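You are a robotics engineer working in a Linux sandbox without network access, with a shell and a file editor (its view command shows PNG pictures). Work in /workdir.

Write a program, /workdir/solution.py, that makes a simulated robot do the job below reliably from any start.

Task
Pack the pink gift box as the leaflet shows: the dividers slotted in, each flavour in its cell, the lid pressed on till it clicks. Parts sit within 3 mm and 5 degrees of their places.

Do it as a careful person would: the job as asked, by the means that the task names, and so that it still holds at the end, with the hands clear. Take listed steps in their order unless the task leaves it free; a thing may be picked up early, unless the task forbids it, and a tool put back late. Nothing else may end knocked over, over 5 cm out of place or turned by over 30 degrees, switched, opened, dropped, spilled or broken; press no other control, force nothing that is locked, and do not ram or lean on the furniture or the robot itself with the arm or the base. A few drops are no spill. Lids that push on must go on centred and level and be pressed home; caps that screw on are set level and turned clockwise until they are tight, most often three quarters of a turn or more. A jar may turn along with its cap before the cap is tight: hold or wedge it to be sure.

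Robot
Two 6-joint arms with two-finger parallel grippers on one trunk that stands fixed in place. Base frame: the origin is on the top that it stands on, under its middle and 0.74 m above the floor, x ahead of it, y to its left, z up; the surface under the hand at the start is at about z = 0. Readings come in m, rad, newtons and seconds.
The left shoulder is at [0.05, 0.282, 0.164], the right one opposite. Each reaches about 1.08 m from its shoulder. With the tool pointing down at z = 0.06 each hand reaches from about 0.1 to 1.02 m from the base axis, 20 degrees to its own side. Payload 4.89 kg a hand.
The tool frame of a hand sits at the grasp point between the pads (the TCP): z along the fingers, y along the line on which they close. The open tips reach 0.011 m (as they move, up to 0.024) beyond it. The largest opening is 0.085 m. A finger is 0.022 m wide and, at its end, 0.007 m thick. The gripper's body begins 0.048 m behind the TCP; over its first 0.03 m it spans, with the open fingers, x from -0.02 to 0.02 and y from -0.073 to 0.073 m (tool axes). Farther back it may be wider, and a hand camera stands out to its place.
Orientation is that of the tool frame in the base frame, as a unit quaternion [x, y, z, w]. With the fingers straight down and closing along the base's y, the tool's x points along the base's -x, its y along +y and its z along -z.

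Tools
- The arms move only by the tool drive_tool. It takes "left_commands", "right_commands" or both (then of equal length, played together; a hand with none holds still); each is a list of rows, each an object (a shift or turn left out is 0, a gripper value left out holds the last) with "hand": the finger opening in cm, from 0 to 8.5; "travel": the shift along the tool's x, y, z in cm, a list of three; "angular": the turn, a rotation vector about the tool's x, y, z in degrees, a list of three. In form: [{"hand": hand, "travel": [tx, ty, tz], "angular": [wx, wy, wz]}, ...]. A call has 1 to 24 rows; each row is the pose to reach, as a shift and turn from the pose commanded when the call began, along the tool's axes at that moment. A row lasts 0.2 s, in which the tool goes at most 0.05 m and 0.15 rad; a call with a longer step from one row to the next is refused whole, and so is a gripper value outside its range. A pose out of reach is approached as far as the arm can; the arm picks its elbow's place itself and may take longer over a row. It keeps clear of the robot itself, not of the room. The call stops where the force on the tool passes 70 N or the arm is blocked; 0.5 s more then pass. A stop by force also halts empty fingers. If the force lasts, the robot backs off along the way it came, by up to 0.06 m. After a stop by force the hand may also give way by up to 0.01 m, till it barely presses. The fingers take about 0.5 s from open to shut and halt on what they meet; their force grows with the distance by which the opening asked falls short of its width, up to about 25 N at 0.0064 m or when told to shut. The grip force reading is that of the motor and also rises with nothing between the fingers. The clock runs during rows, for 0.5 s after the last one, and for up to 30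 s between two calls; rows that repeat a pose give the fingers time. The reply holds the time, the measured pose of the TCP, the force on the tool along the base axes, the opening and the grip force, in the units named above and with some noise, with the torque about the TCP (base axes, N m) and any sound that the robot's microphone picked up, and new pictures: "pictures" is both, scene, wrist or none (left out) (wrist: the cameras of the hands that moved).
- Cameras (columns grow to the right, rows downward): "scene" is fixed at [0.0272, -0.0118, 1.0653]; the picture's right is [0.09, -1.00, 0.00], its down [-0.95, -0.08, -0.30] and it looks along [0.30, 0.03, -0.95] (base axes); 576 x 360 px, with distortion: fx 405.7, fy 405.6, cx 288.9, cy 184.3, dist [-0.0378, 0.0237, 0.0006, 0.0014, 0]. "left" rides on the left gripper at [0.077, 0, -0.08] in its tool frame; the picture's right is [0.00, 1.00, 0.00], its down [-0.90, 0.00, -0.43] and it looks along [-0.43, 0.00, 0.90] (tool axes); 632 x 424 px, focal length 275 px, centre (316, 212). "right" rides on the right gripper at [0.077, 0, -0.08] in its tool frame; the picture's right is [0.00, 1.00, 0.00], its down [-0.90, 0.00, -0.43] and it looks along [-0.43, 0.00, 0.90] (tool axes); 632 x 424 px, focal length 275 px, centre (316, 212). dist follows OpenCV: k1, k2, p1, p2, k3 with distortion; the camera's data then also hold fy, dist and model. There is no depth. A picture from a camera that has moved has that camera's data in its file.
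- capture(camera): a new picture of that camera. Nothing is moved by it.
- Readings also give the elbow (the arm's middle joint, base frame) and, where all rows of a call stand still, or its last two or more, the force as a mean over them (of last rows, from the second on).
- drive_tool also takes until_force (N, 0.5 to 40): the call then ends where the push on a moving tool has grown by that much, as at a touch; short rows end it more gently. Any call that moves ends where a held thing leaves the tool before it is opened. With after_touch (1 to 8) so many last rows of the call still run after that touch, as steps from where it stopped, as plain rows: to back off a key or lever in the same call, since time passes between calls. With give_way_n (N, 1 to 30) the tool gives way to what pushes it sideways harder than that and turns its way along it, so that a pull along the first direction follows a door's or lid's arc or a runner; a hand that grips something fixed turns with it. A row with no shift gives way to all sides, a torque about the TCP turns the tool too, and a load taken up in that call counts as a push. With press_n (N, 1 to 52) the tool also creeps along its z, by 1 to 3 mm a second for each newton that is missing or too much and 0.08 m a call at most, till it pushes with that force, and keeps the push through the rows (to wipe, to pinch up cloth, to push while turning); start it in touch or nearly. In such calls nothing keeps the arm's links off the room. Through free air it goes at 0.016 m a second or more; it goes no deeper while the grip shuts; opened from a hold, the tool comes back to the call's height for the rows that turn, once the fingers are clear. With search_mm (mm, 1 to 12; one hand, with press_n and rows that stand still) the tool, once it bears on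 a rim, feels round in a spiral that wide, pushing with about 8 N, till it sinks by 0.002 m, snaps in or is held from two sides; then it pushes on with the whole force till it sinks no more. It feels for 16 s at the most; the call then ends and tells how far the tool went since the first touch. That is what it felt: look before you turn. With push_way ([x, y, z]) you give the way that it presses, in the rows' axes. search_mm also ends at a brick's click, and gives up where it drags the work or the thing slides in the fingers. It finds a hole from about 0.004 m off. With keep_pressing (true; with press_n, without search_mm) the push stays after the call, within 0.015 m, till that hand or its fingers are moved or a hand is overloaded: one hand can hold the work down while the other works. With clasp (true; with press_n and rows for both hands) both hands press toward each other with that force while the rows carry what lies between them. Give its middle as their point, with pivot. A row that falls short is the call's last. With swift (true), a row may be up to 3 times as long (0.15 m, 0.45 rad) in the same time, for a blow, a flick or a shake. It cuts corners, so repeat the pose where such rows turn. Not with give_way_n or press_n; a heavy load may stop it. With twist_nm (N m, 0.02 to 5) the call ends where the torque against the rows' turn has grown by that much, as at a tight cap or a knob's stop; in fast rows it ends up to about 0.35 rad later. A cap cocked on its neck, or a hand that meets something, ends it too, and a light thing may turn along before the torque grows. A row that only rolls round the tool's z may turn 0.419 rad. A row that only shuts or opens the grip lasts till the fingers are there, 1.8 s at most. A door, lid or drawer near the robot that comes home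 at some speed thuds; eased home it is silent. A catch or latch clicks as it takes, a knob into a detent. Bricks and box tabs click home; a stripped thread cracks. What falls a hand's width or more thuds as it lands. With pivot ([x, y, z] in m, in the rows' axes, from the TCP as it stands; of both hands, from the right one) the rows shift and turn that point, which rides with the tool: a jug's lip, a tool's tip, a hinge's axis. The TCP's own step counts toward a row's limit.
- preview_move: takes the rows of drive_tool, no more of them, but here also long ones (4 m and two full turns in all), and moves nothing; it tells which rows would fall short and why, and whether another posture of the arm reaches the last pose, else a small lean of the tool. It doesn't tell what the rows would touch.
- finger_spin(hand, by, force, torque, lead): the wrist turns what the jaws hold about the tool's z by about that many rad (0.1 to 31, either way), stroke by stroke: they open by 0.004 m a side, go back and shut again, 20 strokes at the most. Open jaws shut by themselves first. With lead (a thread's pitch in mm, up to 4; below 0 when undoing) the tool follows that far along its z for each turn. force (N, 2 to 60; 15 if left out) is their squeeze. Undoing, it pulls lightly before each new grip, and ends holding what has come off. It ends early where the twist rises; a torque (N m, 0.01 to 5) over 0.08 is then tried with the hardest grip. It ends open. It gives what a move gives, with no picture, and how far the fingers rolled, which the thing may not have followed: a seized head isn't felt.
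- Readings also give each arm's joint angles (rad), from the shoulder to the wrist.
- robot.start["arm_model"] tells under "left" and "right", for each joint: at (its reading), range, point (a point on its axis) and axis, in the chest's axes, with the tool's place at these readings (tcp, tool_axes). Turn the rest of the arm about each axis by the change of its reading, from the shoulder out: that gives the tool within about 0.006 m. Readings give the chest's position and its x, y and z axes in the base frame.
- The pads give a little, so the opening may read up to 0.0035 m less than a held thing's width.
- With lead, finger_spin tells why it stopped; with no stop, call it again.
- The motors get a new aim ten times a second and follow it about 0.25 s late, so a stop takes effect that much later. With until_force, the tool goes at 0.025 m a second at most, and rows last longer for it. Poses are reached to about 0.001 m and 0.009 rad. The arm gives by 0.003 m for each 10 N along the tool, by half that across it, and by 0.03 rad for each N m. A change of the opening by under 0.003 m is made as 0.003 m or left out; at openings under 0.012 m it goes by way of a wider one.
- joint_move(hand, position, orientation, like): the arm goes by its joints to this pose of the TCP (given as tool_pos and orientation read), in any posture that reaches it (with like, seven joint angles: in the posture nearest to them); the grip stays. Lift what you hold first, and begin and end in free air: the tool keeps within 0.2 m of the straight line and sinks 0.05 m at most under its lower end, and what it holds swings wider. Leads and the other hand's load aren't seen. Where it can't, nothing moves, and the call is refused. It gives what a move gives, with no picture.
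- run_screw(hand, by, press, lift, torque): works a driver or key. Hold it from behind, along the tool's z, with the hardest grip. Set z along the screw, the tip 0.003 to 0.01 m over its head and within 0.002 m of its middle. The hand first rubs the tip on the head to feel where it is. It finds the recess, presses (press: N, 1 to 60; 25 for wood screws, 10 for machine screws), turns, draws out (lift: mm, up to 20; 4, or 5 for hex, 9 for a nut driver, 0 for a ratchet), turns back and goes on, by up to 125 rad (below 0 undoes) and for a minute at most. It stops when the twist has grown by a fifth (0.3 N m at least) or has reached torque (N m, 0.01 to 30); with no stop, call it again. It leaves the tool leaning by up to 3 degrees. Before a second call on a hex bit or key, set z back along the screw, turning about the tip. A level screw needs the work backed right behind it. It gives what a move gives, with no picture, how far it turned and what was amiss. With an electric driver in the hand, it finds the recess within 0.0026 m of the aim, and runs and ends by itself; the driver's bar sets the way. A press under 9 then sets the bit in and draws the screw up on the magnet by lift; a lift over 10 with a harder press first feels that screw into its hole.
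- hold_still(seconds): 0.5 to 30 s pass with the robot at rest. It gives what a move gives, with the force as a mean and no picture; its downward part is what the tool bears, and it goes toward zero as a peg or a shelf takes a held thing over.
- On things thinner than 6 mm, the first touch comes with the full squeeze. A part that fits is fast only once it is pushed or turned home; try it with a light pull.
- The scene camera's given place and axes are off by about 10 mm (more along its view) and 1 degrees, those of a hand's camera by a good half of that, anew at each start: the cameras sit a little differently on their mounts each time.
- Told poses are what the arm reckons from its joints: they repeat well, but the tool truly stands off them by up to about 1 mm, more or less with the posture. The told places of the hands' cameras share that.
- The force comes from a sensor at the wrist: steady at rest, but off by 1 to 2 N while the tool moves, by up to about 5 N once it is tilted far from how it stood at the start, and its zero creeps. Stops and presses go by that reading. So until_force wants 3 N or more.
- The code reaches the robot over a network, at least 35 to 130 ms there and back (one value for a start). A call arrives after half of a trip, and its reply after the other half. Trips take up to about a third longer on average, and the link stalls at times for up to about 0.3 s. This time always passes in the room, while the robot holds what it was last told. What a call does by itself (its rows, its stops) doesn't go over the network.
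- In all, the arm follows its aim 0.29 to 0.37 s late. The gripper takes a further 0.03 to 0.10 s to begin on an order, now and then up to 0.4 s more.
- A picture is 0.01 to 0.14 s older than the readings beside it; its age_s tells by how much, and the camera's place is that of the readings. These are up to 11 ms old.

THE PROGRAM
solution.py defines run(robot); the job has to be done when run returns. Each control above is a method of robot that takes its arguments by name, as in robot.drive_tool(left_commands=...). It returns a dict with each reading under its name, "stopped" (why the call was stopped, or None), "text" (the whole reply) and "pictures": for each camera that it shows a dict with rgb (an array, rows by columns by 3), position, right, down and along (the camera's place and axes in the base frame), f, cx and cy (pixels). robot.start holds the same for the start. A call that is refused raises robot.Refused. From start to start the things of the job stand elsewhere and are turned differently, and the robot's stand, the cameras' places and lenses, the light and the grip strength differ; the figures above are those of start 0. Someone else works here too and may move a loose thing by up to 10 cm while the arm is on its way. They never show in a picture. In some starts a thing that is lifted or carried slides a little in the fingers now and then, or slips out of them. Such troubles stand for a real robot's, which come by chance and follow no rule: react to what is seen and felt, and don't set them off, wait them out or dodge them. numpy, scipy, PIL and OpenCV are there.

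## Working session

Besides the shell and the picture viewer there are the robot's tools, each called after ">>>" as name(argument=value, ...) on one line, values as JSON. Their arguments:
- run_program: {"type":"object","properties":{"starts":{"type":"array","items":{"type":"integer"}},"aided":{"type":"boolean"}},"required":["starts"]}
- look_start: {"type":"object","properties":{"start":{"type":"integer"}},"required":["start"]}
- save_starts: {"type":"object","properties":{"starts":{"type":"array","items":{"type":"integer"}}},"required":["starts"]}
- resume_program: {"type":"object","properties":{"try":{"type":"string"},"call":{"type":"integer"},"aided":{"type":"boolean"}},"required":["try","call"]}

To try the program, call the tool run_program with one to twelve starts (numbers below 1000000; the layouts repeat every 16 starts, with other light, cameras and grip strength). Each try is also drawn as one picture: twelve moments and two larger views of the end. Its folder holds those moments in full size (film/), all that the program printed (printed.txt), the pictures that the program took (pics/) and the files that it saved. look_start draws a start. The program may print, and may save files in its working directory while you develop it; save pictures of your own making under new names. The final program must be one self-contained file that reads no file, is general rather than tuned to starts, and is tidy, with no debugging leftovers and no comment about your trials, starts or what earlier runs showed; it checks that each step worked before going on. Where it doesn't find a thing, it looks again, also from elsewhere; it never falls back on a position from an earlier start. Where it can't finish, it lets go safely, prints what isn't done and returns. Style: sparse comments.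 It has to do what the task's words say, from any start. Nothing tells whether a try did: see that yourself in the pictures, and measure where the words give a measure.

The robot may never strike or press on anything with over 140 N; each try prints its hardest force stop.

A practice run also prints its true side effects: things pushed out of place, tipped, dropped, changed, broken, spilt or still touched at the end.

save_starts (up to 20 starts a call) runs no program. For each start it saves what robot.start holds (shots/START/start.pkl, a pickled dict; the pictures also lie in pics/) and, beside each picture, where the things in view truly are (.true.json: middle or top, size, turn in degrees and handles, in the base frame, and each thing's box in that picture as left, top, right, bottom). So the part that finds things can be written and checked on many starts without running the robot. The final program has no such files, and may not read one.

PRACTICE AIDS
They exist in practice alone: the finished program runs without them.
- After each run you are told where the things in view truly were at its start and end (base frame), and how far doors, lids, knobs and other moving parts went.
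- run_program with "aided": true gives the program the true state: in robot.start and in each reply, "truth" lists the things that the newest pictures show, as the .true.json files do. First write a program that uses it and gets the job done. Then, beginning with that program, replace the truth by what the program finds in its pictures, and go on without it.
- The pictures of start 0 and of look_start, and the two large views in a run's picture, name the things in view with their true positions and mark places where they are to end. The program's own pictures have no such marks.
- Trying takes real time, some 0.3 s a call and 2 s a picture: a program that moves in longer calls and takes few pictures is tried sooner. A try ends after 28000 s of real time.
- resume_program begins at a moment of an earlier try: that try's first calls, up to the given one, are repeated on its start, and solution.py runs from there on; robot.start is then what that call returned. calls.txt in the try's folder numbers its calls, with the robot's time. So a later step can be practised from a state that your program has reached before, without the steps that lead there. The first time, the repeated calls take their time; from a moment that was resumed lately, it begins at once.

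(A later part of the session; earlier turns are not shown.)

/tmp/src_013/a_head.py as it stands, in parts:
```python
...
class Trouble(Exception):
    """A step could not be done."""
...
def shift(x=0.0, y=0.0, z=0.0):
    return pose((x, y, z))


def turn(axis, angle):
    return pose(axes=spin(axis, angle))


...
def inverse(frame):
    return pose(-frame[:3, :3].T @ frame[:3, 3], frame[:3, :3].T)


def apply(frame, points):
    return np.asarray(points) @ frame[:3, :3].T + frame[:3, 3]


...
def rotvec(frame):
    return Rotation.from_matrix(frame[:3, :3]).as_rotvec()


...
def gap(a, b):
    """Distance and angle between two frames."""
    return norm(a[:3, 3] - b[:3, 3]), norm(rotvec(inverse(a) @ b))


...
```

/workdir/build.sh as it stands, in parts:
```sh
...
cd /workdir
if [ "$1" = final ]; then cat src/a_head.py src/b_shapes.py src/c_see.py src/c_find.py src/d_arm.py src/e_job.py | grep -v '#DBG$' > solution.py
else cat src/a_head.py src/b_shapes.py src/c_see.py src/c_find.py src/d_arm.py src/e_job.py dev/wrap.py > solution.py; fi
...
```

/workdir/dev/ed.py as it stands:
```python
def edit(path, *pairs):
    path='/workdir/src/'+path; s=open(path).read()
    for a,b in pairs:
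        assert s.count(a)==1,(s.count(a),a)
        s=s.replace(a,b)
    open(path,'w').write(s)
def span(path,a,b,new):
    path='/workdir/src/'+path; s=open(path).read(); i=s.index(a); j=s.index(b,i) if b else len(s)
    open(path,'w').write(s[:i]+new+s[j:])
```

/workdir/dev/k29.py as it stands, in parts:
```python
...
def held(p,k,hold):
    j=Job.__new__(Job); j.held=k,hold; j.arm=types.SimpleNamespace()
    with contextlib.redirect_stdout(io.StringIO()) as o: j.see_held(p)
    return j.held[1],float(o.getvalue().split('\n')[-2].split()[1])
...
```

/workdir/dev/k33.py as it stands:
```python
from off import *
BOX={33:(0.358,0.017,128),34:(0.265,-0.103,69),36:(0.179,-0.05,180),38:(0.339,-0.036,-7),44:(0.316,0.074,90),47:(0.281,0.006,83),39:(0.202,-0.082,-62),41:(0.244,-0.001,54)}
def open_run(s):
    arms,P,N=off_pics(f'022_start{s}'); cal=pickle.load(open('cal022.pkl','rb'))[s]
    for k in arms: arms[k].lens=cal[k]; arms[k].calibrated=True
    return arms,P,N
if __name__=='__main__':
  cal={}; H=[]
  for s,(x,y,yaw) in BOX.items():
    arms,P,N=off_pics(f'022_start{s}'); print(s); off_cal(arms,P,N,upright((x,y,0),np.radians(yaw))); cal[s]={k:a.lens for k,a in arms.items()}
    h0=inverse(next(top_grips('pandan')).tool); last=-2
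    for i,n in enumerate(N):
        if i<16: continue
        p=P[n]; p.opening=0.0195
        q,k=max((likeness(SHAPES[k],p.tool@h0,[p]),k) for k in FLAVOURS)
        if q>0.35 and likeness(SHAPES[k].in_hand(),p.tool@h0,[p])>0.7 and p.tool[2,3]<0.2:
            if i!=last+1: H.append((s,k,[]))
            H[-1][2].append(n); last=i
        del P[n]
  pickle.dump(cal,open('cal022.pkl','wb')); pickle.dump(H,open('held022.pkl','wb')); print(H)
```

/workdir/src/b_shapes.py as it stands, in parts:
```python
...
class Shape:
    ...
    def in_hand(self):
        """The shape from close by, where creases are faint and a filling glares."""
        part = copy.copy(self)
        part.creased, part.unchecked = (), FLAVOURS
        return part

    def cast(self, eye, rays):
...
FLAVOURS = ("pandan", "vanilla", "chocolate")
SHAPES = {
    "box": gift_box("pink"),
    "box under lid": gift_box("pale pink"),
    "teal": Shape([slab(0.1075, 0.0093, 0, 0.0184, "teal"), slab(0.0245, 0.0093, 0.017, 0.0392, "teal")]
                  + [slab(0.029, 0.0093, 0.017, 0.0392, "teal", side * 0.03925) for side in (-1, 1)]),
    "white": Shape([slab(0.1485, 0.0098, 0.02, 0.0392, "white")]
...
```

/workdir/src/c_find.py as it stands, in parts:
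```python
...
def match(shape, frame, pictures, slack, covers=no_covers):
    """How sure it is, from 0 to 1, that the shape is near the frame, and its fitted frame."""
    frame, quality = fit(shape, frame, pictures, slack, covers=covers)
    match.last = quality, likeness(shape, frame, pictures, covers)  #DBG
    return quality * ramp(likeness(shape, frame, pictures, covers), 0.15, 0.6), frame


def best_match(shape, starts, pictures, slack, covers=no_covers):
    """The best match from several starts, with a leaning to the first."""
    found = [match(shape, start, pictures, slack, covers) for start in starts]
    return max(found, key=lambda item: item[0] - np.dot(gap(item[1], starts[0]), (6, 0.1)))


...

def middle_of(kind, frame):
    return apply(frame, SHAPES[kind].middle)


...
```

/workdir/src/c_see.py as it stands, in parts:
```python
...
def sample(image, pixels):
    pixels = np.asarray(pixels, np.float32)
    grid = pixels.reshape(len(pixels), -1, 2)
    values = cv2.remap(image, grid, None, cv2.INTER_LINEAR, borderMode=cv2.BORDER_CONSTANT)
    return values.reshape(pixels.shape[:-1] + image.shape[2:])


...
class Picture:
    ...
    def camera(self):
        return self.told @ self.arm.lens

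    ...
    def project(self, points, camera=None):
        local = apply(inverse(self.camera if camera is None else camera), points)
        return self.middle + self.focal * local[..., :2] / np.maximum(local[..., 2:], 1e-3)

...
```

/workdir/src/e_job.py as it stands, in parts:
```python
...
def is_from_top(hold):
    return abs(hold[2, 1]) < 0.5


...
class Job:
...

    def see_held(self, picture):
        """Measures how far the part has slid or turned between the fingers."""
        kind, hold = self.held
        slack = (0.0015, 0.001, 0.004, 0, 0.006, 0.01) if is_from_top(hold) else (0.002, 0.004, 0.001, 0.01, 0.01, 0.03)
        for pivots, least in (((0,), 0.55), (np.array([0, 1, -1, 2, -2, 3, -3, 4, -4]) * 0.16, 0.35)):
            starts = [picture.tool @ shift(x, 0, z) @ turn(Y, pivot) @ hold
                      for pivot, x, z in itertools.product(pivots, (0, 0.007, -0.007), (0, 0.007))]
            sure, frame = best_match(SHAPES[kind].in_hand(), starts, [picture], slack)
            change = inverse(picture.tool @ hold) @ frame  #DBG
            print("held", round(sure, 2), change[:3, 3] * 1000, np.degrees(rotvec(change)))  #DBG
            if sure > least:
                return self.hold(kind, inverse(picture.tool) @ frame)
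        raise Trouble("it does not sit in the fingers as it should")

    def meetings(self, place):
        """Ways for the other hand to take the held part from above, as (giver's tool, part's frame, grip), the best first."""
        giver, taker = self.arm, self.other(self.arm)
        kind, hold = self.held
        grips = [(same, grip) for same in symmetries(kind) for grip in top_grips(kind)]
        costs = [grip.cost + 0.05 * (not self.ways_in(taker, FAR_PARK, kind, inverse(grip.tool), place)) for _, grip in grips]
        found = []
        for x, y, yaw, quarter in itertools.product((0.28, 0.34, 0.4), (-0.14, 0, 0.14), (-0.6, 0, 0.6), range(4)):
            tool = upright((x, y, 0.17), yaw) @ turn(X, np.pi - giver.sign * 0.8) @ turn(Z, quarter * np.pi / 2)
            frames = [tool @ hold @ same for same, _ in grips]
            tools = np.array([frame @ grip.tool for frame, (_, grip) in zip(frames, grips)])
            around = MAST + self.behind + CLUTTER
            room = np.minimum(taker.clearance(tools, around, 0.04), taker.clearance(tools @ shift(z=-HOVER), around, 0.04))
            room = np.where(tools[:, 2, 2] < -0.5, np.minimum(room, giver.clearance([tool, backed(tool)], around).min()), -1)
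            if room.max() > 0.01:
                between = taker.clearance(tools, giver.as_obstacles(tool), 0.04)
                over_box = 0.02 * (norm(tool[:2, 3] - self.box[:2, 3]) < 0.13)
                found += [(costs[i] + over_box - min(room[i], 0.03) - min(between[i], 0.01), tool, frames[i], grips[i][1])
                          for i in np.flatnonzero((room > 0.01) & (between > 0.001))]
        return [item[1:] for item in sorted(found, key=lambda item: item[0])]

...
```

```bash
cd /workdir/dev && time python k37.py 2>&1 | tail -120
```

```text
start7/18    t 1  |  -3.0 0.399  8.9 |  -1.5 0.462  9.0 |  -2.5 0.357 21.0 |  -3.5 0.355  7.6
start7/18    t 0  |  -3.5 0.428 11.4 |  -1.5 0.448 14.4 |  -2.5 0.354 22.8 |  -3.5 0.378 10.2
start7/24    w 1  |  -0.5 0.048  4.6 |   1.0 0.320 15.4 |   1.0 0.150 14.2 |  -1.0 0.023  4.4
start7/24    w 0  |   0.5 0.063  6.2 |   1.5 0.341 54.5 |   1.5 0.165 19.2 |  -0.5 0.025  2.9
start7/30    w 0  |   0.5 0.063  9.5 |   1.0 0.328 21.0 |   1.0 0.169 20.2 |   0.0 0.019  3.1
start7/30    w 0  |   0.5 0.064  5.5 |   1.5 0.313  9.4 |   1.5 0.159  7.8 |   0.5 0.026  2.8
start9/18    t 0  |  -2.5 0.221  3.6 |   0.0 0.134 64.7 |  -2.0 0.150  7.9 |  -2.5 0.200  3.0
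start9/18    t 0  |  -2.0 0.218  3.1 |   1.0 0.117 15.4 |  -1.5 0.147  6.2 |  -2.0 0.199  2.7
start9/29    w 2  |   4.0 0.044  7.4 |   5.0 0.227 14.0 |   5.0 0.116  9.3 |   4.0 0.016  4.8
start9/29    w 2  |   4.5 0.046  4.7 |   5.0 0.220  6.0 |   5.0 0.115  6.2 |   5.0 0.019  3.8
start9/35    w 0  |  -1.5 0.032  3.3 |  -0.5 0.155  7.9 |  -1.0 0.080  4.5 |  -1.5 0.012  1.9
start9/35    w 0  |  -1.0 0.045  6.0 |   0.0 0.159  8.7 |  -0.5 0.089  5.5 |  -1.5 0.018 10.4
start12/18   t 0  |  -0.5 0.275 16.3 |   1.0 0.242 21.5 |   0.0 0.235 28.4 |  -1.0 0.231 12.8
start12/18   t 0  |  -1.0 0.293 11.9 |   1.0 0.238 78.3 |  -0.5 0.241 26.2 |  -1.0 0.257 11.2
start12/24   w 0  |  -1.0 0.057  9.6 |   0.0 0.095 10.7 |  -0.5 0.066 24.5 |  -1.5 0.020  6.9
start12/24   w 1  |  -1.5 0.054  5.1 |   0.0 0.088  9.6 |  -0.5 0.063  4.7 |  -2.0 0.020  3.7
start12/35   w 0  |  -1.0 0.051  7.9 |  -0.5 0.034  6.0 |  -1.0 0.044  9.9 |  -0.5 0.020  4.8
start12/35   w 0  |  -1.0 0.053  5.3 |  -1.5 0.054  9.9 |  -1.0 0.053  5.5 |  -1.0 0.024  5.7
start15/18   t 0  |  -2.0 0.262  7.1 |   0.0 0.198 15.4 |  -2.0 0.208 10.2 |  -2.5 0.217  5.8
start15/18   t 0  |  -2.0 0.256  6.4 |   0.0 0.178  9.2 |  -2.0 0.199  8.0 |  -2.0 0.211  5.4
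start15/24   w 0  |  -1.5 0.046  3.4 |   0.0 0.183  5.5 |  -0.5 0.099  4.1 |  -1.0 0.022  4.5
start15/24   w 0  |  -1.0 0.062  4.6 |   0.0 0.181  4.5 |   0.0 0.104  3.7 |  -1.0 0.033  5.3
start15/38   w 0  |  -1.5 0.072  7.9 |  -1.0 0.176 15.2 |  -1.0 0.111  8.6 |  -2.0 0.032 13.5
start15/38   w 0  |  -1.0 0.063  5.0 |  -1.0 0.163 68.4 |  -1.0 0.103 12.5 |  -1.5 0.028  3.2
start2/20    t 1  |  -2.5 0.461 21.4 |  -0.5 0.258  3.8 |  -1.5 0.284 33.2 |  -2.5 0.421 18.5
start2/20    t 1  |  -2.5 0.458 16.0 |  -0.5 0.271  3.1 |  -1.5 0.293 19.0 |  -2.5 0.420 13.4
start2/30    w 1  |   1.0 0.057  6.6 |   2.0 0.208  9.9 |   1.5 0.117  6.0 |   0.5 0.020  4.2
start2/30    w 0  |   1.0 0.054  3.7 |   2.0 0.203 10.4 |   1.5 0.112  4.9 |   0.0 0.021  3.6
start2/41    w 0  |  -1.0 0.068  7.3 |  -1.0 0.242  6.0 |  -1.0 0.138  6.3 |  -1.0 0.026  6.9
start2/41    w 1  |  -1.5 0.073  5.0 |  -1.0 0.237  9.4 |  -1.0 0.137  8.2 |  -2.0 0.031  4.7
start6/18    t 1  |   2.0 0.113  1.0 |  -3.5 0.184 10.7 |  -4.5 0.118  3.8 |   2.0 0.111  1.4
start6/18    t 1  |   2.0 0.119  1.3 |  -3.0 0.201  9.3 |  -4.5 0.120  3.2 |   2.0 0.112  1.7
start6/24    w 0  |  -2.0 0.068  4.7 |  -1.5 0.277  6.8 |  -1.5 0.150  6.5 |  -2.0 0.023  3.7
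start6/24    w 0  |  -2.0 0.067  3.2 |  -1.0 0.276 11.0 |  -1.0 0.148  8.9 |  -2.0 0.029  4.1
start6/35    w 0  |  -1.0 0.086 11.9 |   0.0 0.465 15.5 |  -0.5 0.229 10.6 |  -1.0 0.029 13.0
start6/35    w 0  |  -1.0 0.097 19.9 |  -0.5 0.445 10.1 |  -0.5 0.232 12.6 |  -1.0 0.036 10.4
s33/142      t -1  |  -4.0 0.308  6.1 |  -2.0 0.062  5.0 |  -3.5 0.157  7.7 |  -4.0 0.286  5.4
s33/144      t -1  |  -4.0 0.305 10.1 |  -2.0 0.095  6.0 |  -3.5 0.199 20.1 |  -4.0 0.271  7.6
s33/168      w -1  |  -2.5 0.022 11.3 |   3.0 0.036 15.5 |  -4.5 0.010  4.0 |  -2.0 0.012 11.6
s33/182      w -1  |  -1.0 0.041  4.1 |   0.0 0.059 37.7 |   0.0 0.047  6.1 |  -1.0 0.016  4.0
s33/184      w -1  |  -0.5 0.057  5.0 |   0.0 0.074 12.5 |  -0.5 0.063 10.3 |  -1.0 0.025  5.9
s33/215      w -1  |  -4.0 0.006  2.1 |  -4.0 0.016  1.3 |  -4.0 0.010  1.9 |  -4.0 0.004  2.1
s33/228      w -1  |  11.5 0.035  4.2 |  11.5 0.080 11.7 |  11.5 0.053  9.3 |  11.5 0.013  3.1
s33/230      w -1  |  10.5 0.041  2.7 |  10.5 0.079  4.5 |  10.5 0.056  5.5 |  10.5 0.016  3.0
s33/302      w -1  |  18.0 0.035  5.1 |  18.5 0.087  8.5 |  18.0 0.056  7.3 |  17.0 0.013  3.1
s33/304      w -1  |  18.5 0.033  5.0 |  18.5 0.083  8.2 |  18.5 0.053  8.3 |  17.5 0.009  2.9
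s33/374      w -1  |  18.5 0.031  8.3 |  18.5 0.072  6.9 |  18.5 0.048  7.9 |  18.5 0.010  4.1
s33/409      w -1  |  -0.5 0.064  6.3 |   0.0 0.203  5.0 |  -0.5 0.119  5.7 |   0.5 0.019  2.5
s33/412      w -1  |   7.0 0.007  2.2 |   6.0 0.013  1.4 |   6.0 0.009  2.0 |  16.0 0.005  1.9
s33/421      w -1  |  -0.5 0.034  2.7 |   0.0 0.076 31.4 |   0.0 0.051  8.4 |  -2.0 0.010  1.0
s33/423      w -1  |  -0.5 0.042  3.0 |  -0.5 0.078 10.5 |  -0.5 0.056  5.8 |  -1.5 0.019  3.7
s34/96       t -1  |   0.0 0.232  4.1 |   2.0 0.168 18.9 |   0.5 0.181 10.1 |   0.0 0.203  3.5
s34/98       t -1  |   0.0 0.258  3.4 |   3.0 0.165 10.0 |   0.5 0.189  9.1 |   0.0 0.228  2.8
s34/124      w -1  |   8.0 0.007  2.2 |  -7.0 0.008  1.2 |   7.5 0.005  1.0 |   8.0 0.004  1.5
s34/138      w -1  |  -1.0 0.059  3.0 |  -0.5 0.227  7.1 |  -0.5 0.125  5.3 |  -1.0 0.021  3.8
s34/140      w -1  |   0.0 0.078  7.7 |   1.0 0.243 13.1 |   0.5 0.138  7.8 |  -1.0 0.043  7.0
s34/160      w -1  |  15.0 0.010  1.0 |  -7.0 0.025  1.5 |  -7.0 0.015  1.2 |   2.5 0.010  1.0
s34/179      w -1  |  -1.0 0.072  8.0 |  -0.5 0.224  7.5 |  -1.0 0.132  5.1 |  -2.0 0.031  6.9
s34/181      w -1  |  -1.0 0.062  4.1 |   0.0 0.215 16.9 |   0.0 0.121  7.5 |  -1.0 0.026  4.4
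s36/90       t -1  |  -4.0 0.272  8.6 |  -1.0 0.235 11.1 |  -3.0 0.214  6.9 |  -4.0 0.236  7.6
s36/93       t -1  |  -3.5 0.272  8.3 |  -1.5 0.241  9.1 |  -3.0 0.223  6.6 |  -4.0 0.232  7.1
s36/125      w -1  | -10.5 0.002  1.1 |  10.0 0.015  1.2 |  10.0 0.006  1.1 |   7.0 0.003  1.7
s36/138      w -1  |  -2.5 0.059  5.2 |  -1.5 0.363  4.9 |  -1.5 0.178  5.3 |  -3.0 0.022  7.9
s36/140      w -1  |  -2.0 0.067  5.3 |  -1.0 0.339  5.4 |  -1.5 0.172  4.3 |  -3.0 0.029  8.3
s36/157      w -1  |   3.5 0.003  1.1 |   8.0 0.012  1.6 |   8.5 0.007  2.2 |   3.5 0.004  2.8
s36/165      w -1  |  -6.5 0.004  4.3 |   3.5 0.007  1.4 |  -6.5 0.004  3.0 |   8.5 0.001  1.1
s36/180      w -1  |   0.0 0.055  6.4 |   0.0 0.136  8.6 |   0.0 0.087  7.6 |   0.0 0.017  5.3
s36/182      w -1  |   0.0 0.055  5.0 |   0.5 0.128 12.3 |   0.5 0.083 10.1 |   0.0 0.021  4.2
s36/198      w -1  |  13.0 0.001  1.1 | -10.5 0.005  1.6 | -10.5 0.002  1.1 |   1.5 0.001  1.0
s38/88       t -1  |   0.0 0.541 42.8 |   2.0 0.134  5.1 |   0.5 0.290 15.1 |   0.0 0.498 44.7
s38/91       t -1  |   0.0 0.550 53.2 |   2.0 0.132  4.1 |   0.5 0.293 19.6 |   0.0 0.511 63.2
s38/138      w -1  |   1.0 0.052  6.6 |   2.0 0.238 64.7 |   2.0 0.126 35.7 |   1.0 0.017  5.6
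s38/141      w -1  |   1.0 0.063  8.9 |   1.5 0.230 216.7 |   1.5 0.128 50.0 |   1.5 0.020  7.3
s38/182      w -1  |  -0.5 0.079  8.9 |  -0.5 0.300  8.3 |  -0.5 0.168  8.5 |  -0.5 0.029  9.1
s38/184      w -1  |  -0.5 0.082  7.0 |  -0.5 0.306  8.4 |  -0.5 0.172  8.0 |  -0.5 0.031  5.9
s44/89       t -1  |  -3.0 0.284 13.2 |  -1.0 0.239 114.6 |  -2.0 0.218 15.7 |  -3.0 0.257 12.6
s44/91       t -1  |  -3.0 0.296 12.8 |  -1.0 0.219 39.2 |  -2.0 0.226 24.4 |  -3.0 0.271 11.6
s44/117      w -1  |   0.0 0.087 17.0 |   0.0 0.228 23.1 |   0.0 0.143 25.5 |   0.0 0.019 13.1
s44/131      w -1  |  -0.5 0.042 10.5 |   0.0 0.074 17.0 |   0.0 0.054 18.6 |  -1.0 0.016  6.6
s44/133      w -1  |  -0.5 0.044  9.1 |   0.0 0.106 30.9 |   0.0 0.069 20.7 |  -1.0 0.018  5.4
s44/154      w -1  |  14.5 0.006  1.5 |  11.5 0.023  2.2 |  14.5 0.009  1.5 |  14.5 0.003  1.2
s44/159      w -1  |   8.5 0.052  3.6 |   0.5 0.143  1.0 |   8.5 0.086  1.4 |   8.0 0.017  5.3
s44/163      w -1  |  14.5 0.009  1.5 |  14.5 0.029  1.5 |  14.5 0.017  1.5 |   0.0 0.003  1.7
s44/173      w -1  |  -1.5 0.050 34.7 |  -0.5 0.053  5.3 |  -1.0 0.050 11.0 |  -1.5 0.021  9.4
s44/175      w -1  |  -0.5 0.053 17.3 |  -0.5 0.053  5.3 |  -0.5 0.053 12.1 |  -0.5 0.021  8.6
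s44/191      w -1  |  -6.0 0.244  5.6 |  -5.0 0.774 30.0 |  -5.5 0.428 25.8 |  -6.0 0.322  7.1
s47/90       t -1  |  -3.5 0.296  9.3 |  -1.5 0.240 18.6 |  -2.5 0.243  9.7 |  -3.5 0.249  8.2
s47/92       t -1  |  -3.0 0.302 10.3 |  -1.0 0.248 20.8 |  -2.5 0.244 11.9 |  -3.0 0.256  9.1
s47/139      w -1  |  -1.0 0.057  7.5 |   0.0 0.174 17.7 |  -0.5 0.102 13.6 |  -1.0 0.026  7.2
s47/141      w -1  |  -0.5 0.065  7.8 |   0.5 0.185 37.1 |  -0.5 0.110  6.5 |  -1.0 0.028  4.4
s47/183      w -1  |   0.5 0.058 11.9 |   1.5 0.144 27.1 |   1.0 0.091 20.3 |   0.5 0.024 10.5
s47/185      w -1  |   0.5 0.057  7.8 |   1.5 0.126 58.5 |   1.5 0.083 16.2 |   0.5 0.022  6.5
s39/93       t -1  |  -1.5 0.364 12.8 |   0.0 0.305  9.5 |  -1.0 0.296 11.4 |  -2.0 0.340 10.4
s39/96       t -1  |  -1.5 0.380 13.0 |   0.5 0.307 13.1 |  -1.0 0.305 11.9 |  -1.5 0.336 10.6
s39/122      w -1  |  -9.5 0.005  1.4 |   3.5 0.042  1.8 |   3.5 0.017  1.5 |  10.5 0.005  1.2
s39/135      w -1  |  -0.5 0.252 22.6 |  -0.5 0.538 14.3 |  -0.5 0.367 25.0 |  -0.5 0.353 21.5
s39/138      w -1  |   9.0 0.040  7.4 |   9.5 0.145 20.0 |   9.5 0.082 21.8 |   9.0 0.015  2.1
s39/203      w -1  |  -1.5 0.044  7.7 |  -0.5 0.195 195.2 |  -0.5 0.103 102.9 |  -2.5 0.018  3.1
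s39/205      w -1  |  -0.5 0.051  8.1 |   0.0 0.150 11.3 |   0.0 0.089 22.2 |  -1.0 0.018  2.5
s39/221      w -1  |  -5.0 0.002  1.9 |  -1.0 -0.000 -0.3 | -10.5 -0.000 -0.1 |  -7.0 0.004  3.9
s39/229      w -1  |   2.5 0.008  1.5 |  -9.0 0.015  1.2 |   2.5 0.009  2.0 |   2.0 0.005  1.2
s39/242      w -1  |   7.5 0.035  5.6 |   7.5 0.111 13.6 |   7.5 0.066  9.3 |   7.0 0.008  1.8
s39/245      w -1  |   7.0 0.036  4.1 |   8.0 0.104  5.5 |   7.5 0.060  4.7 |   4.5 0.015  2.8
s39/324      w -1  |   8.0 0.034  3.4 |   8.0 0.124 12.2 |   8.0 0.070  9.0 |   7.0 0.010  2.0
s39/327      w -1  |   7.0 0.035  3.4 |   8.0 0.129 27.8 |   7.0 0.071  9.7 |   6.0 0.013  2.3
s39/354      w -1  |  11.0 0.057  1.1 |  11.0 0.175 10.3 |  11.0 0.105  3.1 |  -9.0 0.062  1.0
s39/357      w -1  |   1.0 0.009  1.3 |   8.5 0.030  1.2 |   1.5 0.014  1.1 |  -8.5 0.005  1.2
s39/365      w -1  |  -2.0 0.012  1.5 |  -2.0 0.033  1.1 |  -2.0 0.020  1.2 |  12.5 0.006  1.4
s39/375      w -1  |   0.0 0.044  4.8 |   0.0 0.149 43.1 |   0.0 0.086 14.3 |  -1.0 0.016  2.0
s39/377      w -1  |  -4.5 0.041  3.9 |  -3.5 0.124 123.7 |  -3.5 0.074 61.4 |  -4.5 0.021  5.9
s39/398      w -1  |  13.0 0.008  2.6 |   8.5 0.015  1.3 |  12.5 0.010  1.5 |  18.5 0.009  1.8
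s41/93       t -1  |  -3.0 0.242  2.3 |   0.0 0.190 15.7 |  -2.0 0.179  8.3 |  -3.0 0.218  1.9
s41/95       t -1  |  -3.0 0.248  2.7 |  -0.5 0.193 27.2 |  -2.5 0.177  7.6 |  -3.0 0.227  2.3
s41/123      w -1  |   0.5 0.100 12.8 |   0.5 0.229  5.8 |   0.5 0.151  7.4 |   0.5 0.050  8.6
s41/137      w -1  |  -1.0 0.073 11.3 |  -1.0 0.309  4.3 |  -1.0 0.167  5.1 |  -1.0 0.023  5.0
s41/139      w -1  |  -1.5 0.107 17.6 |  -0.5 0.334 13.2 |  -1.5 0.198  6.8 |  -1.5 0.041 33.6
s41/160      w -1  |   8.0 0.040  2.7 |  13.0 0.050  9.6 |  13.0 0.028  1.8 |   7.0 0.048  3.1
s41/170      w -1  |  17.5 0.005  1.2 |  17.5 0.027  1.7 |  17.5 0.014  1.8 |  -4.5 0.008  1.5
s41/183      w -1  |   0.0 0.074  5.6 |   0.0 0.273 11.7 |   0.0 0.153 15.0 |   0.0 0.025  4.8
s41/185      w -1  |  -0.5 0.079  6.9 |   0.0 0.275 17.8 |   0.0 0.157 16.2 |  -0.5 0.035  6.0
real	0m15.928s
user	0m14.959s
sys	0m1.247s
```

```bash
cd /workdir/dev && cat > /tmp/e.py <<'EOF'
import sys; sys.path.insert(0,'/workdir/dev')
from ed import *
edit('b_shapes.py',('''        """The shape from close by, where creases are faint and a filling glares."""
        part = copy.copy(self)
        part.creased, part.unchecked = (), FLAVOURS
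        return part
''','''        """The shape from close by, where creases are faint and a filling glares; a biscuit's ends count most."""
        part = copy.copy(self)
        part.creased, part.unchecked = (), FLAVOURS
        if "biscuit" in self.stuff:
            kept = (self.tangents[:, 1] != 0) | (np.arange(len(self.points)) % 4 == 0)
            part.points, part.tangents = self.points[kept], self.tangents[kept]
        return part
'''))
edit('c_find.py',('''def middle_of(kind, frame):''','''def sagged(shape, frame, picture):
    """The frame of a held divider, pitched so that the top of its near end lies where the picture shows it."""
    side = np.sign(apply(inverse(frame), picture.camera[:3, 3])[0])
    end = shift(side * shape.size[0] / 2)
    frames = [frame @ end @ turn(Y, -side * pitch) @ inverse(end) for pitch in np.arange(-0.1, 0.18, 0.004)]
    crease = apply(end, np.linspace((0, -0.002, shape.top), (0, 0.002, shape.top), 9))
    shade = np.log(0.02 + sample(picture.rgb[..., 2], picture.project(np.array([apply(each, crease) for each in frames]))).mean(1))
    steps = shade[6:] - shade[:-6]
    best = frames[3 + steps.argmax()]
    sagged.last = steps.max(), -0.1 + 0.004 * (3 + steps.argmax())  #DBG
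    return best if steps.max() > 0.04 and gap(frame, best)[1] > 0.022 else frame


def middle_of(kind, frame):'''))
span('e_job.py','    def see_held(self, picture):','    def meetings(','''    def see_held(self, picture):
        """Measures how far the part has slid or turned between the fingers."""
        kind, hold = self.held
        shape = SHAPES[kind].in_hand()
        slack = (0.001, 0.001, 0.004, 0, 0.006, 0.01) if is_from_top(hold) else (0.002, 0.004, 0.001, 0.01, 0.01, 0.03)
        slid = [(0, x) for x in ((0,) if kind in FLAVOURS else (0, 0.007, -0.007))]
        turned = itertools.product(np.array([0, 1, -1, 2, -2, 3, -3, 4, -4]) * 0.16, (0, 0.007, -0.007))
        for moves, least in ((slid, 0.55), (turned, 0.35)):
            starts = [picture.tool @ shift(x, 0, z) @ turn(Y, pivot) @ hold for (pivot, x), z in itertools.product(moves, (0, 0.007))]
            sure, frame = best_match(shape, starts, [picture], slack)
            if kind in ("teal", "white") and is_from_top(hold) and sure > 0.35:
                pitched = sagged(shape, frame, picture)
                sure, frame = (sure, frame) if pitched is frame else match(shape, pitched, [picture], slack)
            change = inverse(picture.tool @ hold) @ frame  #DBG
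            print("held", round(sure, 2), change[:3, 3] * 1000, np.degrees(rotvec(change)))  #DBG
            if sure > least:
                return self.hold(kind, inverse(picture.tool) @ frame)
        raise Trouble("it does not sit in the fingers as it should")

''')
EOF
python /tmp/e.py && cat > k38.py <<'EOF'
from k37 import *
last=None
for a in A:
    p,k=a['p'],a['k']
    try: h,q=k29.held(p,k,a['h0'])
    except Trouble: print(a['name'],'trouble'); continue
    l1=sagged.last
    if l1[0]<0.04: continue
    h2,q2=k29.held(p,k,h); l2=sagged.last
    def d(h):
        c=h@inverse(a['h0']); return '%5.1f deg x%5.1f z%5.1f'%(np.degrees(rotvec(c))[1],c[0,3]*1000,c[2,3]*1000)
    if abs(l1[1])>0.013 or a['tilt']>1: print(a['name'].ljust(12),k[0],a['tilt'],'%.2f %5.1f'%(l1[0],np.degrees(l1[1])),d(h),q,'| %5.1f'%np.degrees(l2[1]),d(h2),q2)
EOF
python k38.py
```

```text
start10/18   t 0 0.12  -1.1   0.1 deg x -0.5 z  0.4 0.73 |  -1.1   0.1 deg x -0.6 z  0.5 0.72
start8/38    w 3 0.29   3.2   3.2 deg x -1.4 z  2.0 0.98 |  -0.9   3.2 deg x -1.1 z  0.3 0.98
start8/38    w 2 0.27   3.2   3.2 deg x -1.5 z  2.5 0.98 |  -1.1   3.2 deg x -1.2 z  0.9 0.98
start14/32   w 0 0.28  -0.9   0.0 deg x  0.2 z -0.9 0.95 |  -0.9   0.1 deg x  0.3 z -1.3 0.97
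start5/30    w 1 0.12   0.9   0.0 deg x  0.5 z  0.5 0.95 |   0.7   0.1 deg x  0.6 z  0.3 0.95
start7/18    t 1 0.42  -0.9   0.0 deg x  0.2 z  0.2 0.95 |  -0.7  -0.0 deg x  0.2 z  0.2 0.96
start7/18    t 0 0.41  -0.9   0.0 deg x  0.1 z  0.2 0.99 |  -0.9   0.0 deg x  0.2 z  0.1 0.99
start9/29    w 2 0.23   2.1   2.1 deg x -0.6 z  0.4 0.98 |   0.0   2.2 deg x -0.6 z  0.3 0.98
start9/29    w 2 0.23   2.3   2.4 deg x -0.7 z  0.5 0.97 |  -0.2   2.4 deg x -0.7 z  0.3 0.97
start6/18    t 1 0.19  -1.4  -1.3 deg x  1.4 z  1.1 0.81 |   0.7  -1.2 deg x  1.1 z  1.3 0.73
start6/18    t 1 0.21  -1.4  -1.3 deg x  1.5 z  1.1 0.81 |   0.7  -1.2 deg x  1.2 z  1.2 0.78
s33/144      t -1 0.10  -0.9   0.0 deg x -0.5 z -0.4 1.0 |  -0.9   0.0 deg x -0.6 z -0.4 1.0
s33/228      w -1 0.09   4.1   4.2 deg x -1.4 z  0.8 0.99 |  -0.2   4.3 deg x -1.4 z  0.8 1.0
s33/230      w -1 0.09   4.1   4.2 deg x -1.3 z  0.4 1.0 |  -0.2   4.3 deg x -1.3 z  0.4 1.0
s33/302      w -1 0.10   7.3   7.4 deg x -2.5 z  2.3 1.0 |  -0.9   7.4 deg x -2.5 z  1.8 1.0
s33/304      w -1 0.09   7.1   7.2 deg x -2.4 z  2.1 1.0 |  -0.5   7.2 deg x -2.3 z  1.9 1.0
s33/374      w -1 0.08   7.3   7.4 deg x -2.5 z  2.5 1.0 |  -0.5   7.4 deg x -2.4 z  2.3 1.0
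s34/96       t -1 0.18   0.9   0.0 deg x  0.0 z  0.3 0.78 |   0.9   0.0 deg x  0.0 z  0.3 0.78
s34/98       t -1 0.18   1.1   0.0 deg x  0.1 z  0.4 0.78 |   1.4   1.4 deg x -0.5 z -0.6 0.99
s38/88       t -1 0.12   0.9   0.0 deg x  1.3 z -3.3 1.0 |   0.9   0.0 deg x  1.4 z -3.9 1.0
s38/91       t -1 0.13   1.1   0.0 deg x  1.4 z -3.7 1.0 |   1.1   0.0 deg x  1.5 z -4.2 1.0
s38/138      w -1 0.22   1.1   0.0 deg x  0.4 z  1.5 0.98 |   0.9   0.1 deg x  0.5 z  1.3 0.98
s38/141      w -1 0.22   0.9   0.0 deg x  0.5 z  1.0 0.99 |   0.9   0.1 deg x  0.6 z  0.8 1.0
s39/138      w -1 0.14   4.4   4.3 deg x -1.5 z  1.9 0.9 |  -0.2   4.3 deg x -1.5 z  2.0 0.95
s39/242      w -1 0.11   3.4   3.5 deg x -1.5 z  1.8 0.95 |  -0.2   3.5 deg x -1.3 z  1.1 0.96
s39/245      w -1 0.10   3.7   3.7 deg x -1.4 z  1.2 0.95 |  -0.2   3.7 deg x -1.3 z  0.7 0.98
s39/324      w -1 0.12   3.9   3.9 deg x -1.7 z  1.8 0.96 |  -0.5   3.9 deg x -1.5 z  1.1 0.93
s39/327      w -1 0.13   3.7   3.7 deg x -1.4 z  1.1 0.92 |  -0.5   3.7 deg x -1.3 z  0.6 0.97
s39/354      w -1 0.11   6.2   6.2 deg x -5.1 z  4.1 0.45 |   5.0   6.2 deg x  2.1 z 12.5 0.57
s41/160      w -1 0.05   6.9   6.9 deg x -5.9 z  2.9 0.7 |  -0.2   6.9 deg x -5.9 z  2.9 0.69
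```

```bash
cd /workdir/dev && sed -i 's/gap(frame, best)\[1\] > 0.022/gap(frame, best)[1] > 0.026/' ../src/c_find.py && time python k32.py; cat k31.py
```

```text
left 0.9920649498806958 [338.61 -35.72] [-0.44 -6.71 -4.47] [-0.95 -0.23 -0.12]
right 0.986151105931416 [340.06 -35.96] [ 1.13 -1.18  9.16] [ 0.27 -0.27 -0.25]
255 box 0.99 [ 0.6  -0.04] 0.14
   pand 0.90 [-2.5  0.2 -0.1] alt 0.77 [ 0.2 -0.   0.4] [ -0. -11.   1.]
297 box 0.94 [-0.72 -0.09] -0.19
   pand 0.89 [-1.4  0.1 -0.2] alt 0.83 [-3.6 -0.1  2. ] [-0. 10. -0.]
469 box 0.9 [-0.16 -0.05] 0.03
   vani 0.92 [-0.7 -0.3 -0.2] alt 0.83 [ 0.9 -0.1  1.6] [ -0. -11.   1.]
513 box 0.99 [ 0.06 -0.08] 0.1
   vani 0.73 [-3.4  0.7  0. ] alt 0.84 [-0.1 -0.  -2.2] [ 0. -5.  1.]
555 box 0.94 [-0.08  0.02] -0.01
   choc 0.60 [ 5.2 -0.5  0.1] alt 0.83 [ 0.4 -0.8 15.9] [-0. 42.  0.]
563 box 0.95 [0.07 0.11] 0.12
   choc 0.47 [ 0.6 -0.8  0. ] alt 0.73 [-1.6 -0.8 13.3] [  0. -35.  -0.]
585 box 0.96 [-0.14  0.17] -0.03
   choc 0.55 [-2.1 -0.1  0. ] alt 0.76 [ 1.5 -0.7 16.2] [ -0. -39.   0.]
628 box 0.79 [-0.04 -0.35] -0.06
   pand 0.83 [-3.  -0.3 -0.2] alt 0.71 [-5.1  0.   1.7] [-0.  9. -0.]
   pand 0.77 [-2.  -0.  -0.1] alt 0.60 [0.7 0.2 1. ] [ -0. -10.   5.]
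   vani 0.86 [-2.1 -0.1 -0.1] alt 0.79 [ 1.9 -0.   1.4] [ -0. -10.   1.]
   vani 0.81 [-3.6  0.5 -0. ] alt 0.64 [-3.7 -0.1 -0.3] [-0.  8. -3.]
   choc 0.84 [-1.  -1.5 -0. ] alt 0.72 [-1.7 -1.7  0.2] [-0. 10. -0.]
636 box 0.99 [-0.36  0.17] 0.08
   choc 0.73 [-0.6 -1.8  0.1] alt 0.67 [ 3.9 -1.6 -0.9] [ 0. -9. -0.]
657 box 0.99 [-0.    0.09] 0.04
   choc 0.81 [-0.4 -2.  -0. ] alt 0.76 [-3.3 -1.7  2.1] [ 0.  6. -0.]
held
229 pand 0.69 [-0.3  0.4 -0.4] [-0.  0. -0.] | 235 pand 0.75 [-0.4  0.8 -0.3] [-0.   0.  -0.1] | 237 pand 0.77 [-0.4  0.5 -0.3] [ 0.   0.  -0.1] | 
276 pand 0.77 [-1.   0.3 -0.2] [-0.  0. -0.] | 278 pand 0.71 [-0.6  0.3 -1.8] [0.  0.  0.1] | 
318 vani 0.75 [-0.6  0.6 -0.7] [ 0.   0.  -0.1] | 320 vani 0.61 [-0.4  0.5 -1.9] [0. 0. 0.] | 354 vani 0.76 [-0.8  0.7 -0.5] [0. 0. 0.] | 356 vani 0.74 [-1.   0.7 -0.4] [0.  0.  0.1] | 390 vani 0.82 [-1.1  0.8 -0.2] [-0.   0.   0.1] | 392 vani 0.75 [-1.   0.7 -0.3] [0.  0.  0.1] | 
448 vani 0.76 [-0.2  0.6  0.5] [-0.   0.  -0.1] | 450 vani 0.64 [ 0.4  0.5 -1.4] [-0. -0.  0.] | 
489 vani 0.79 [-0.3  0.3 -0.2] [ 0.   0.  -0.1] | 495 vani 0.77 [-0.2  0.4 -0.4] [-0.   0.  -0.2] | 498 vani 0.76 [-0.3  0.3 -0.4] [ 0.   0.  -0.1] | 
534 choc 0.69 [-0.7  1.5 -0.1] [-0.   0.  -0.2] | 540 choc 0.7 [-0.8  1.6  0.1] [ 0.   0.  -0.2] | 542 choc 0.63 [-2.1  0.7  3.9] [ 0.   0.1 -0. ] | 
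597 choc 0.56 [-0.2  0.7  5.1] [ 0.   0.  -0.1] | 603 choc 0.65 [-0.3  0.8  5.8] [ 0.   0.  -0.2] | 605 choc 0.63 [ 0.8  1.  17.5] [-0.   0.  -0.2] | 
from k30 import *
PK=[tuple(map(mk,c['pick'])) for c in C]; CK=[tuple(map(mk,c['check'])) for c in C]
def full(k,dl,dy,dt,creased=(0,2)):
    m=model(k,dl,dy,dt); m.unchecked=(); m.creased=creased; return m
def seated(dl,dy,dt,creased=(0,2),slack=(0.003,0.003,0.004,0.01,0.05,0.05),cut=0.047):
    E=[];M={k:full(k,dl,dy,dt,creased).above(cut) for k in FLAVOURS}
    for c,Q in zip(C,CK):
        k=c['k']; seat=Q[0].log['box']@c['pl']
        s,f=best_match(M[k],[seat@shift(z=h) for h in (0,0.008)],list(Q),slack)
        tb=[t for t in Q[0].log['truth'] if kind(t)=='box'][0]; t=near(Q[0].log,k,middle_of(k,seat))
        rel=middle_of(k,f)-Q[0].log['box'][:3,3]; trel=t['centre']-tb['centre']*np.array([1,1,0])
        ax=np.c_[unit(Q[0].tool[:3,0]*(1,1,0)),unit(Q[0].tool[:3,1]*(1,1,0)),Z]
        E.append([*(rel-trel)@ax*1000,s,np.degrees(gap(seat,f)[1])])
    E=np.array(E); print('seated',dl,dy,dt,creased,slack,'mean',E.mean(0).round(2),'sd',E.std(0).round(2),'min',E.min(0).round(1),'max',E.max(0).round(1),flush=True); return E
def pick(dl,dy,dt):
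    E=[]; old=dict(SHAPES)
    for k in FLAVOURS: SHAPES[k]=full(k,dl,dy,dt)
    for c,Q in zip(C,PK):
        k=c['k']; t=near(Q[0].log,k,(Q[0].tool@shift(z=0.11))[:3,3]); F=upright([*t['centre'][:2],0.008],np.radians(t['yaw']))
        s,f=match_loose(k,F@shift(0.002,0.001),list(Q),(0,0.007,-0.007))
        tb=[t for t in c['check'][0]['truth'] if kind(t)=='box'][0]; eb=(c['check'][0]['box'][:3,3]-tb['centre'])*(1,1,0)
        ax=np.c_[unit(Q[0].tool[:3,0]*(1,1,0)),unit(Q[0].tool[:3,1]*(1,1,0)),Z]
        E.append([*(middle_of(k,f)-t['centre']-eb)@ax*1000,s])
    SHAPES.update(old)
    E=np.array(E); print('pick',dl,dy,dt,'mean',E.mean(0).round(2),'sd',E.std(0).round(2),'min',E.min(0).round(1),'max',E.max(0).round(1),flush=True); return E
if __name__=='__main__':
  for a in ((0,0,0),(0.0008,0.00015,0)): seated(*a); pick(*a)
  seated(0.0008,0.00015,0,()); seated(0.0008,0.00015,0,(0,2),(0.003,0.003,0.001,0.01,0.02,0.05)); seated(0.0008,0.00015,0,(0,2),(0.003,0.003,0.0002,0.01,0.005,0.05))
real	0m10.921s
user	0m10.576s
sys	0m0.352s
```

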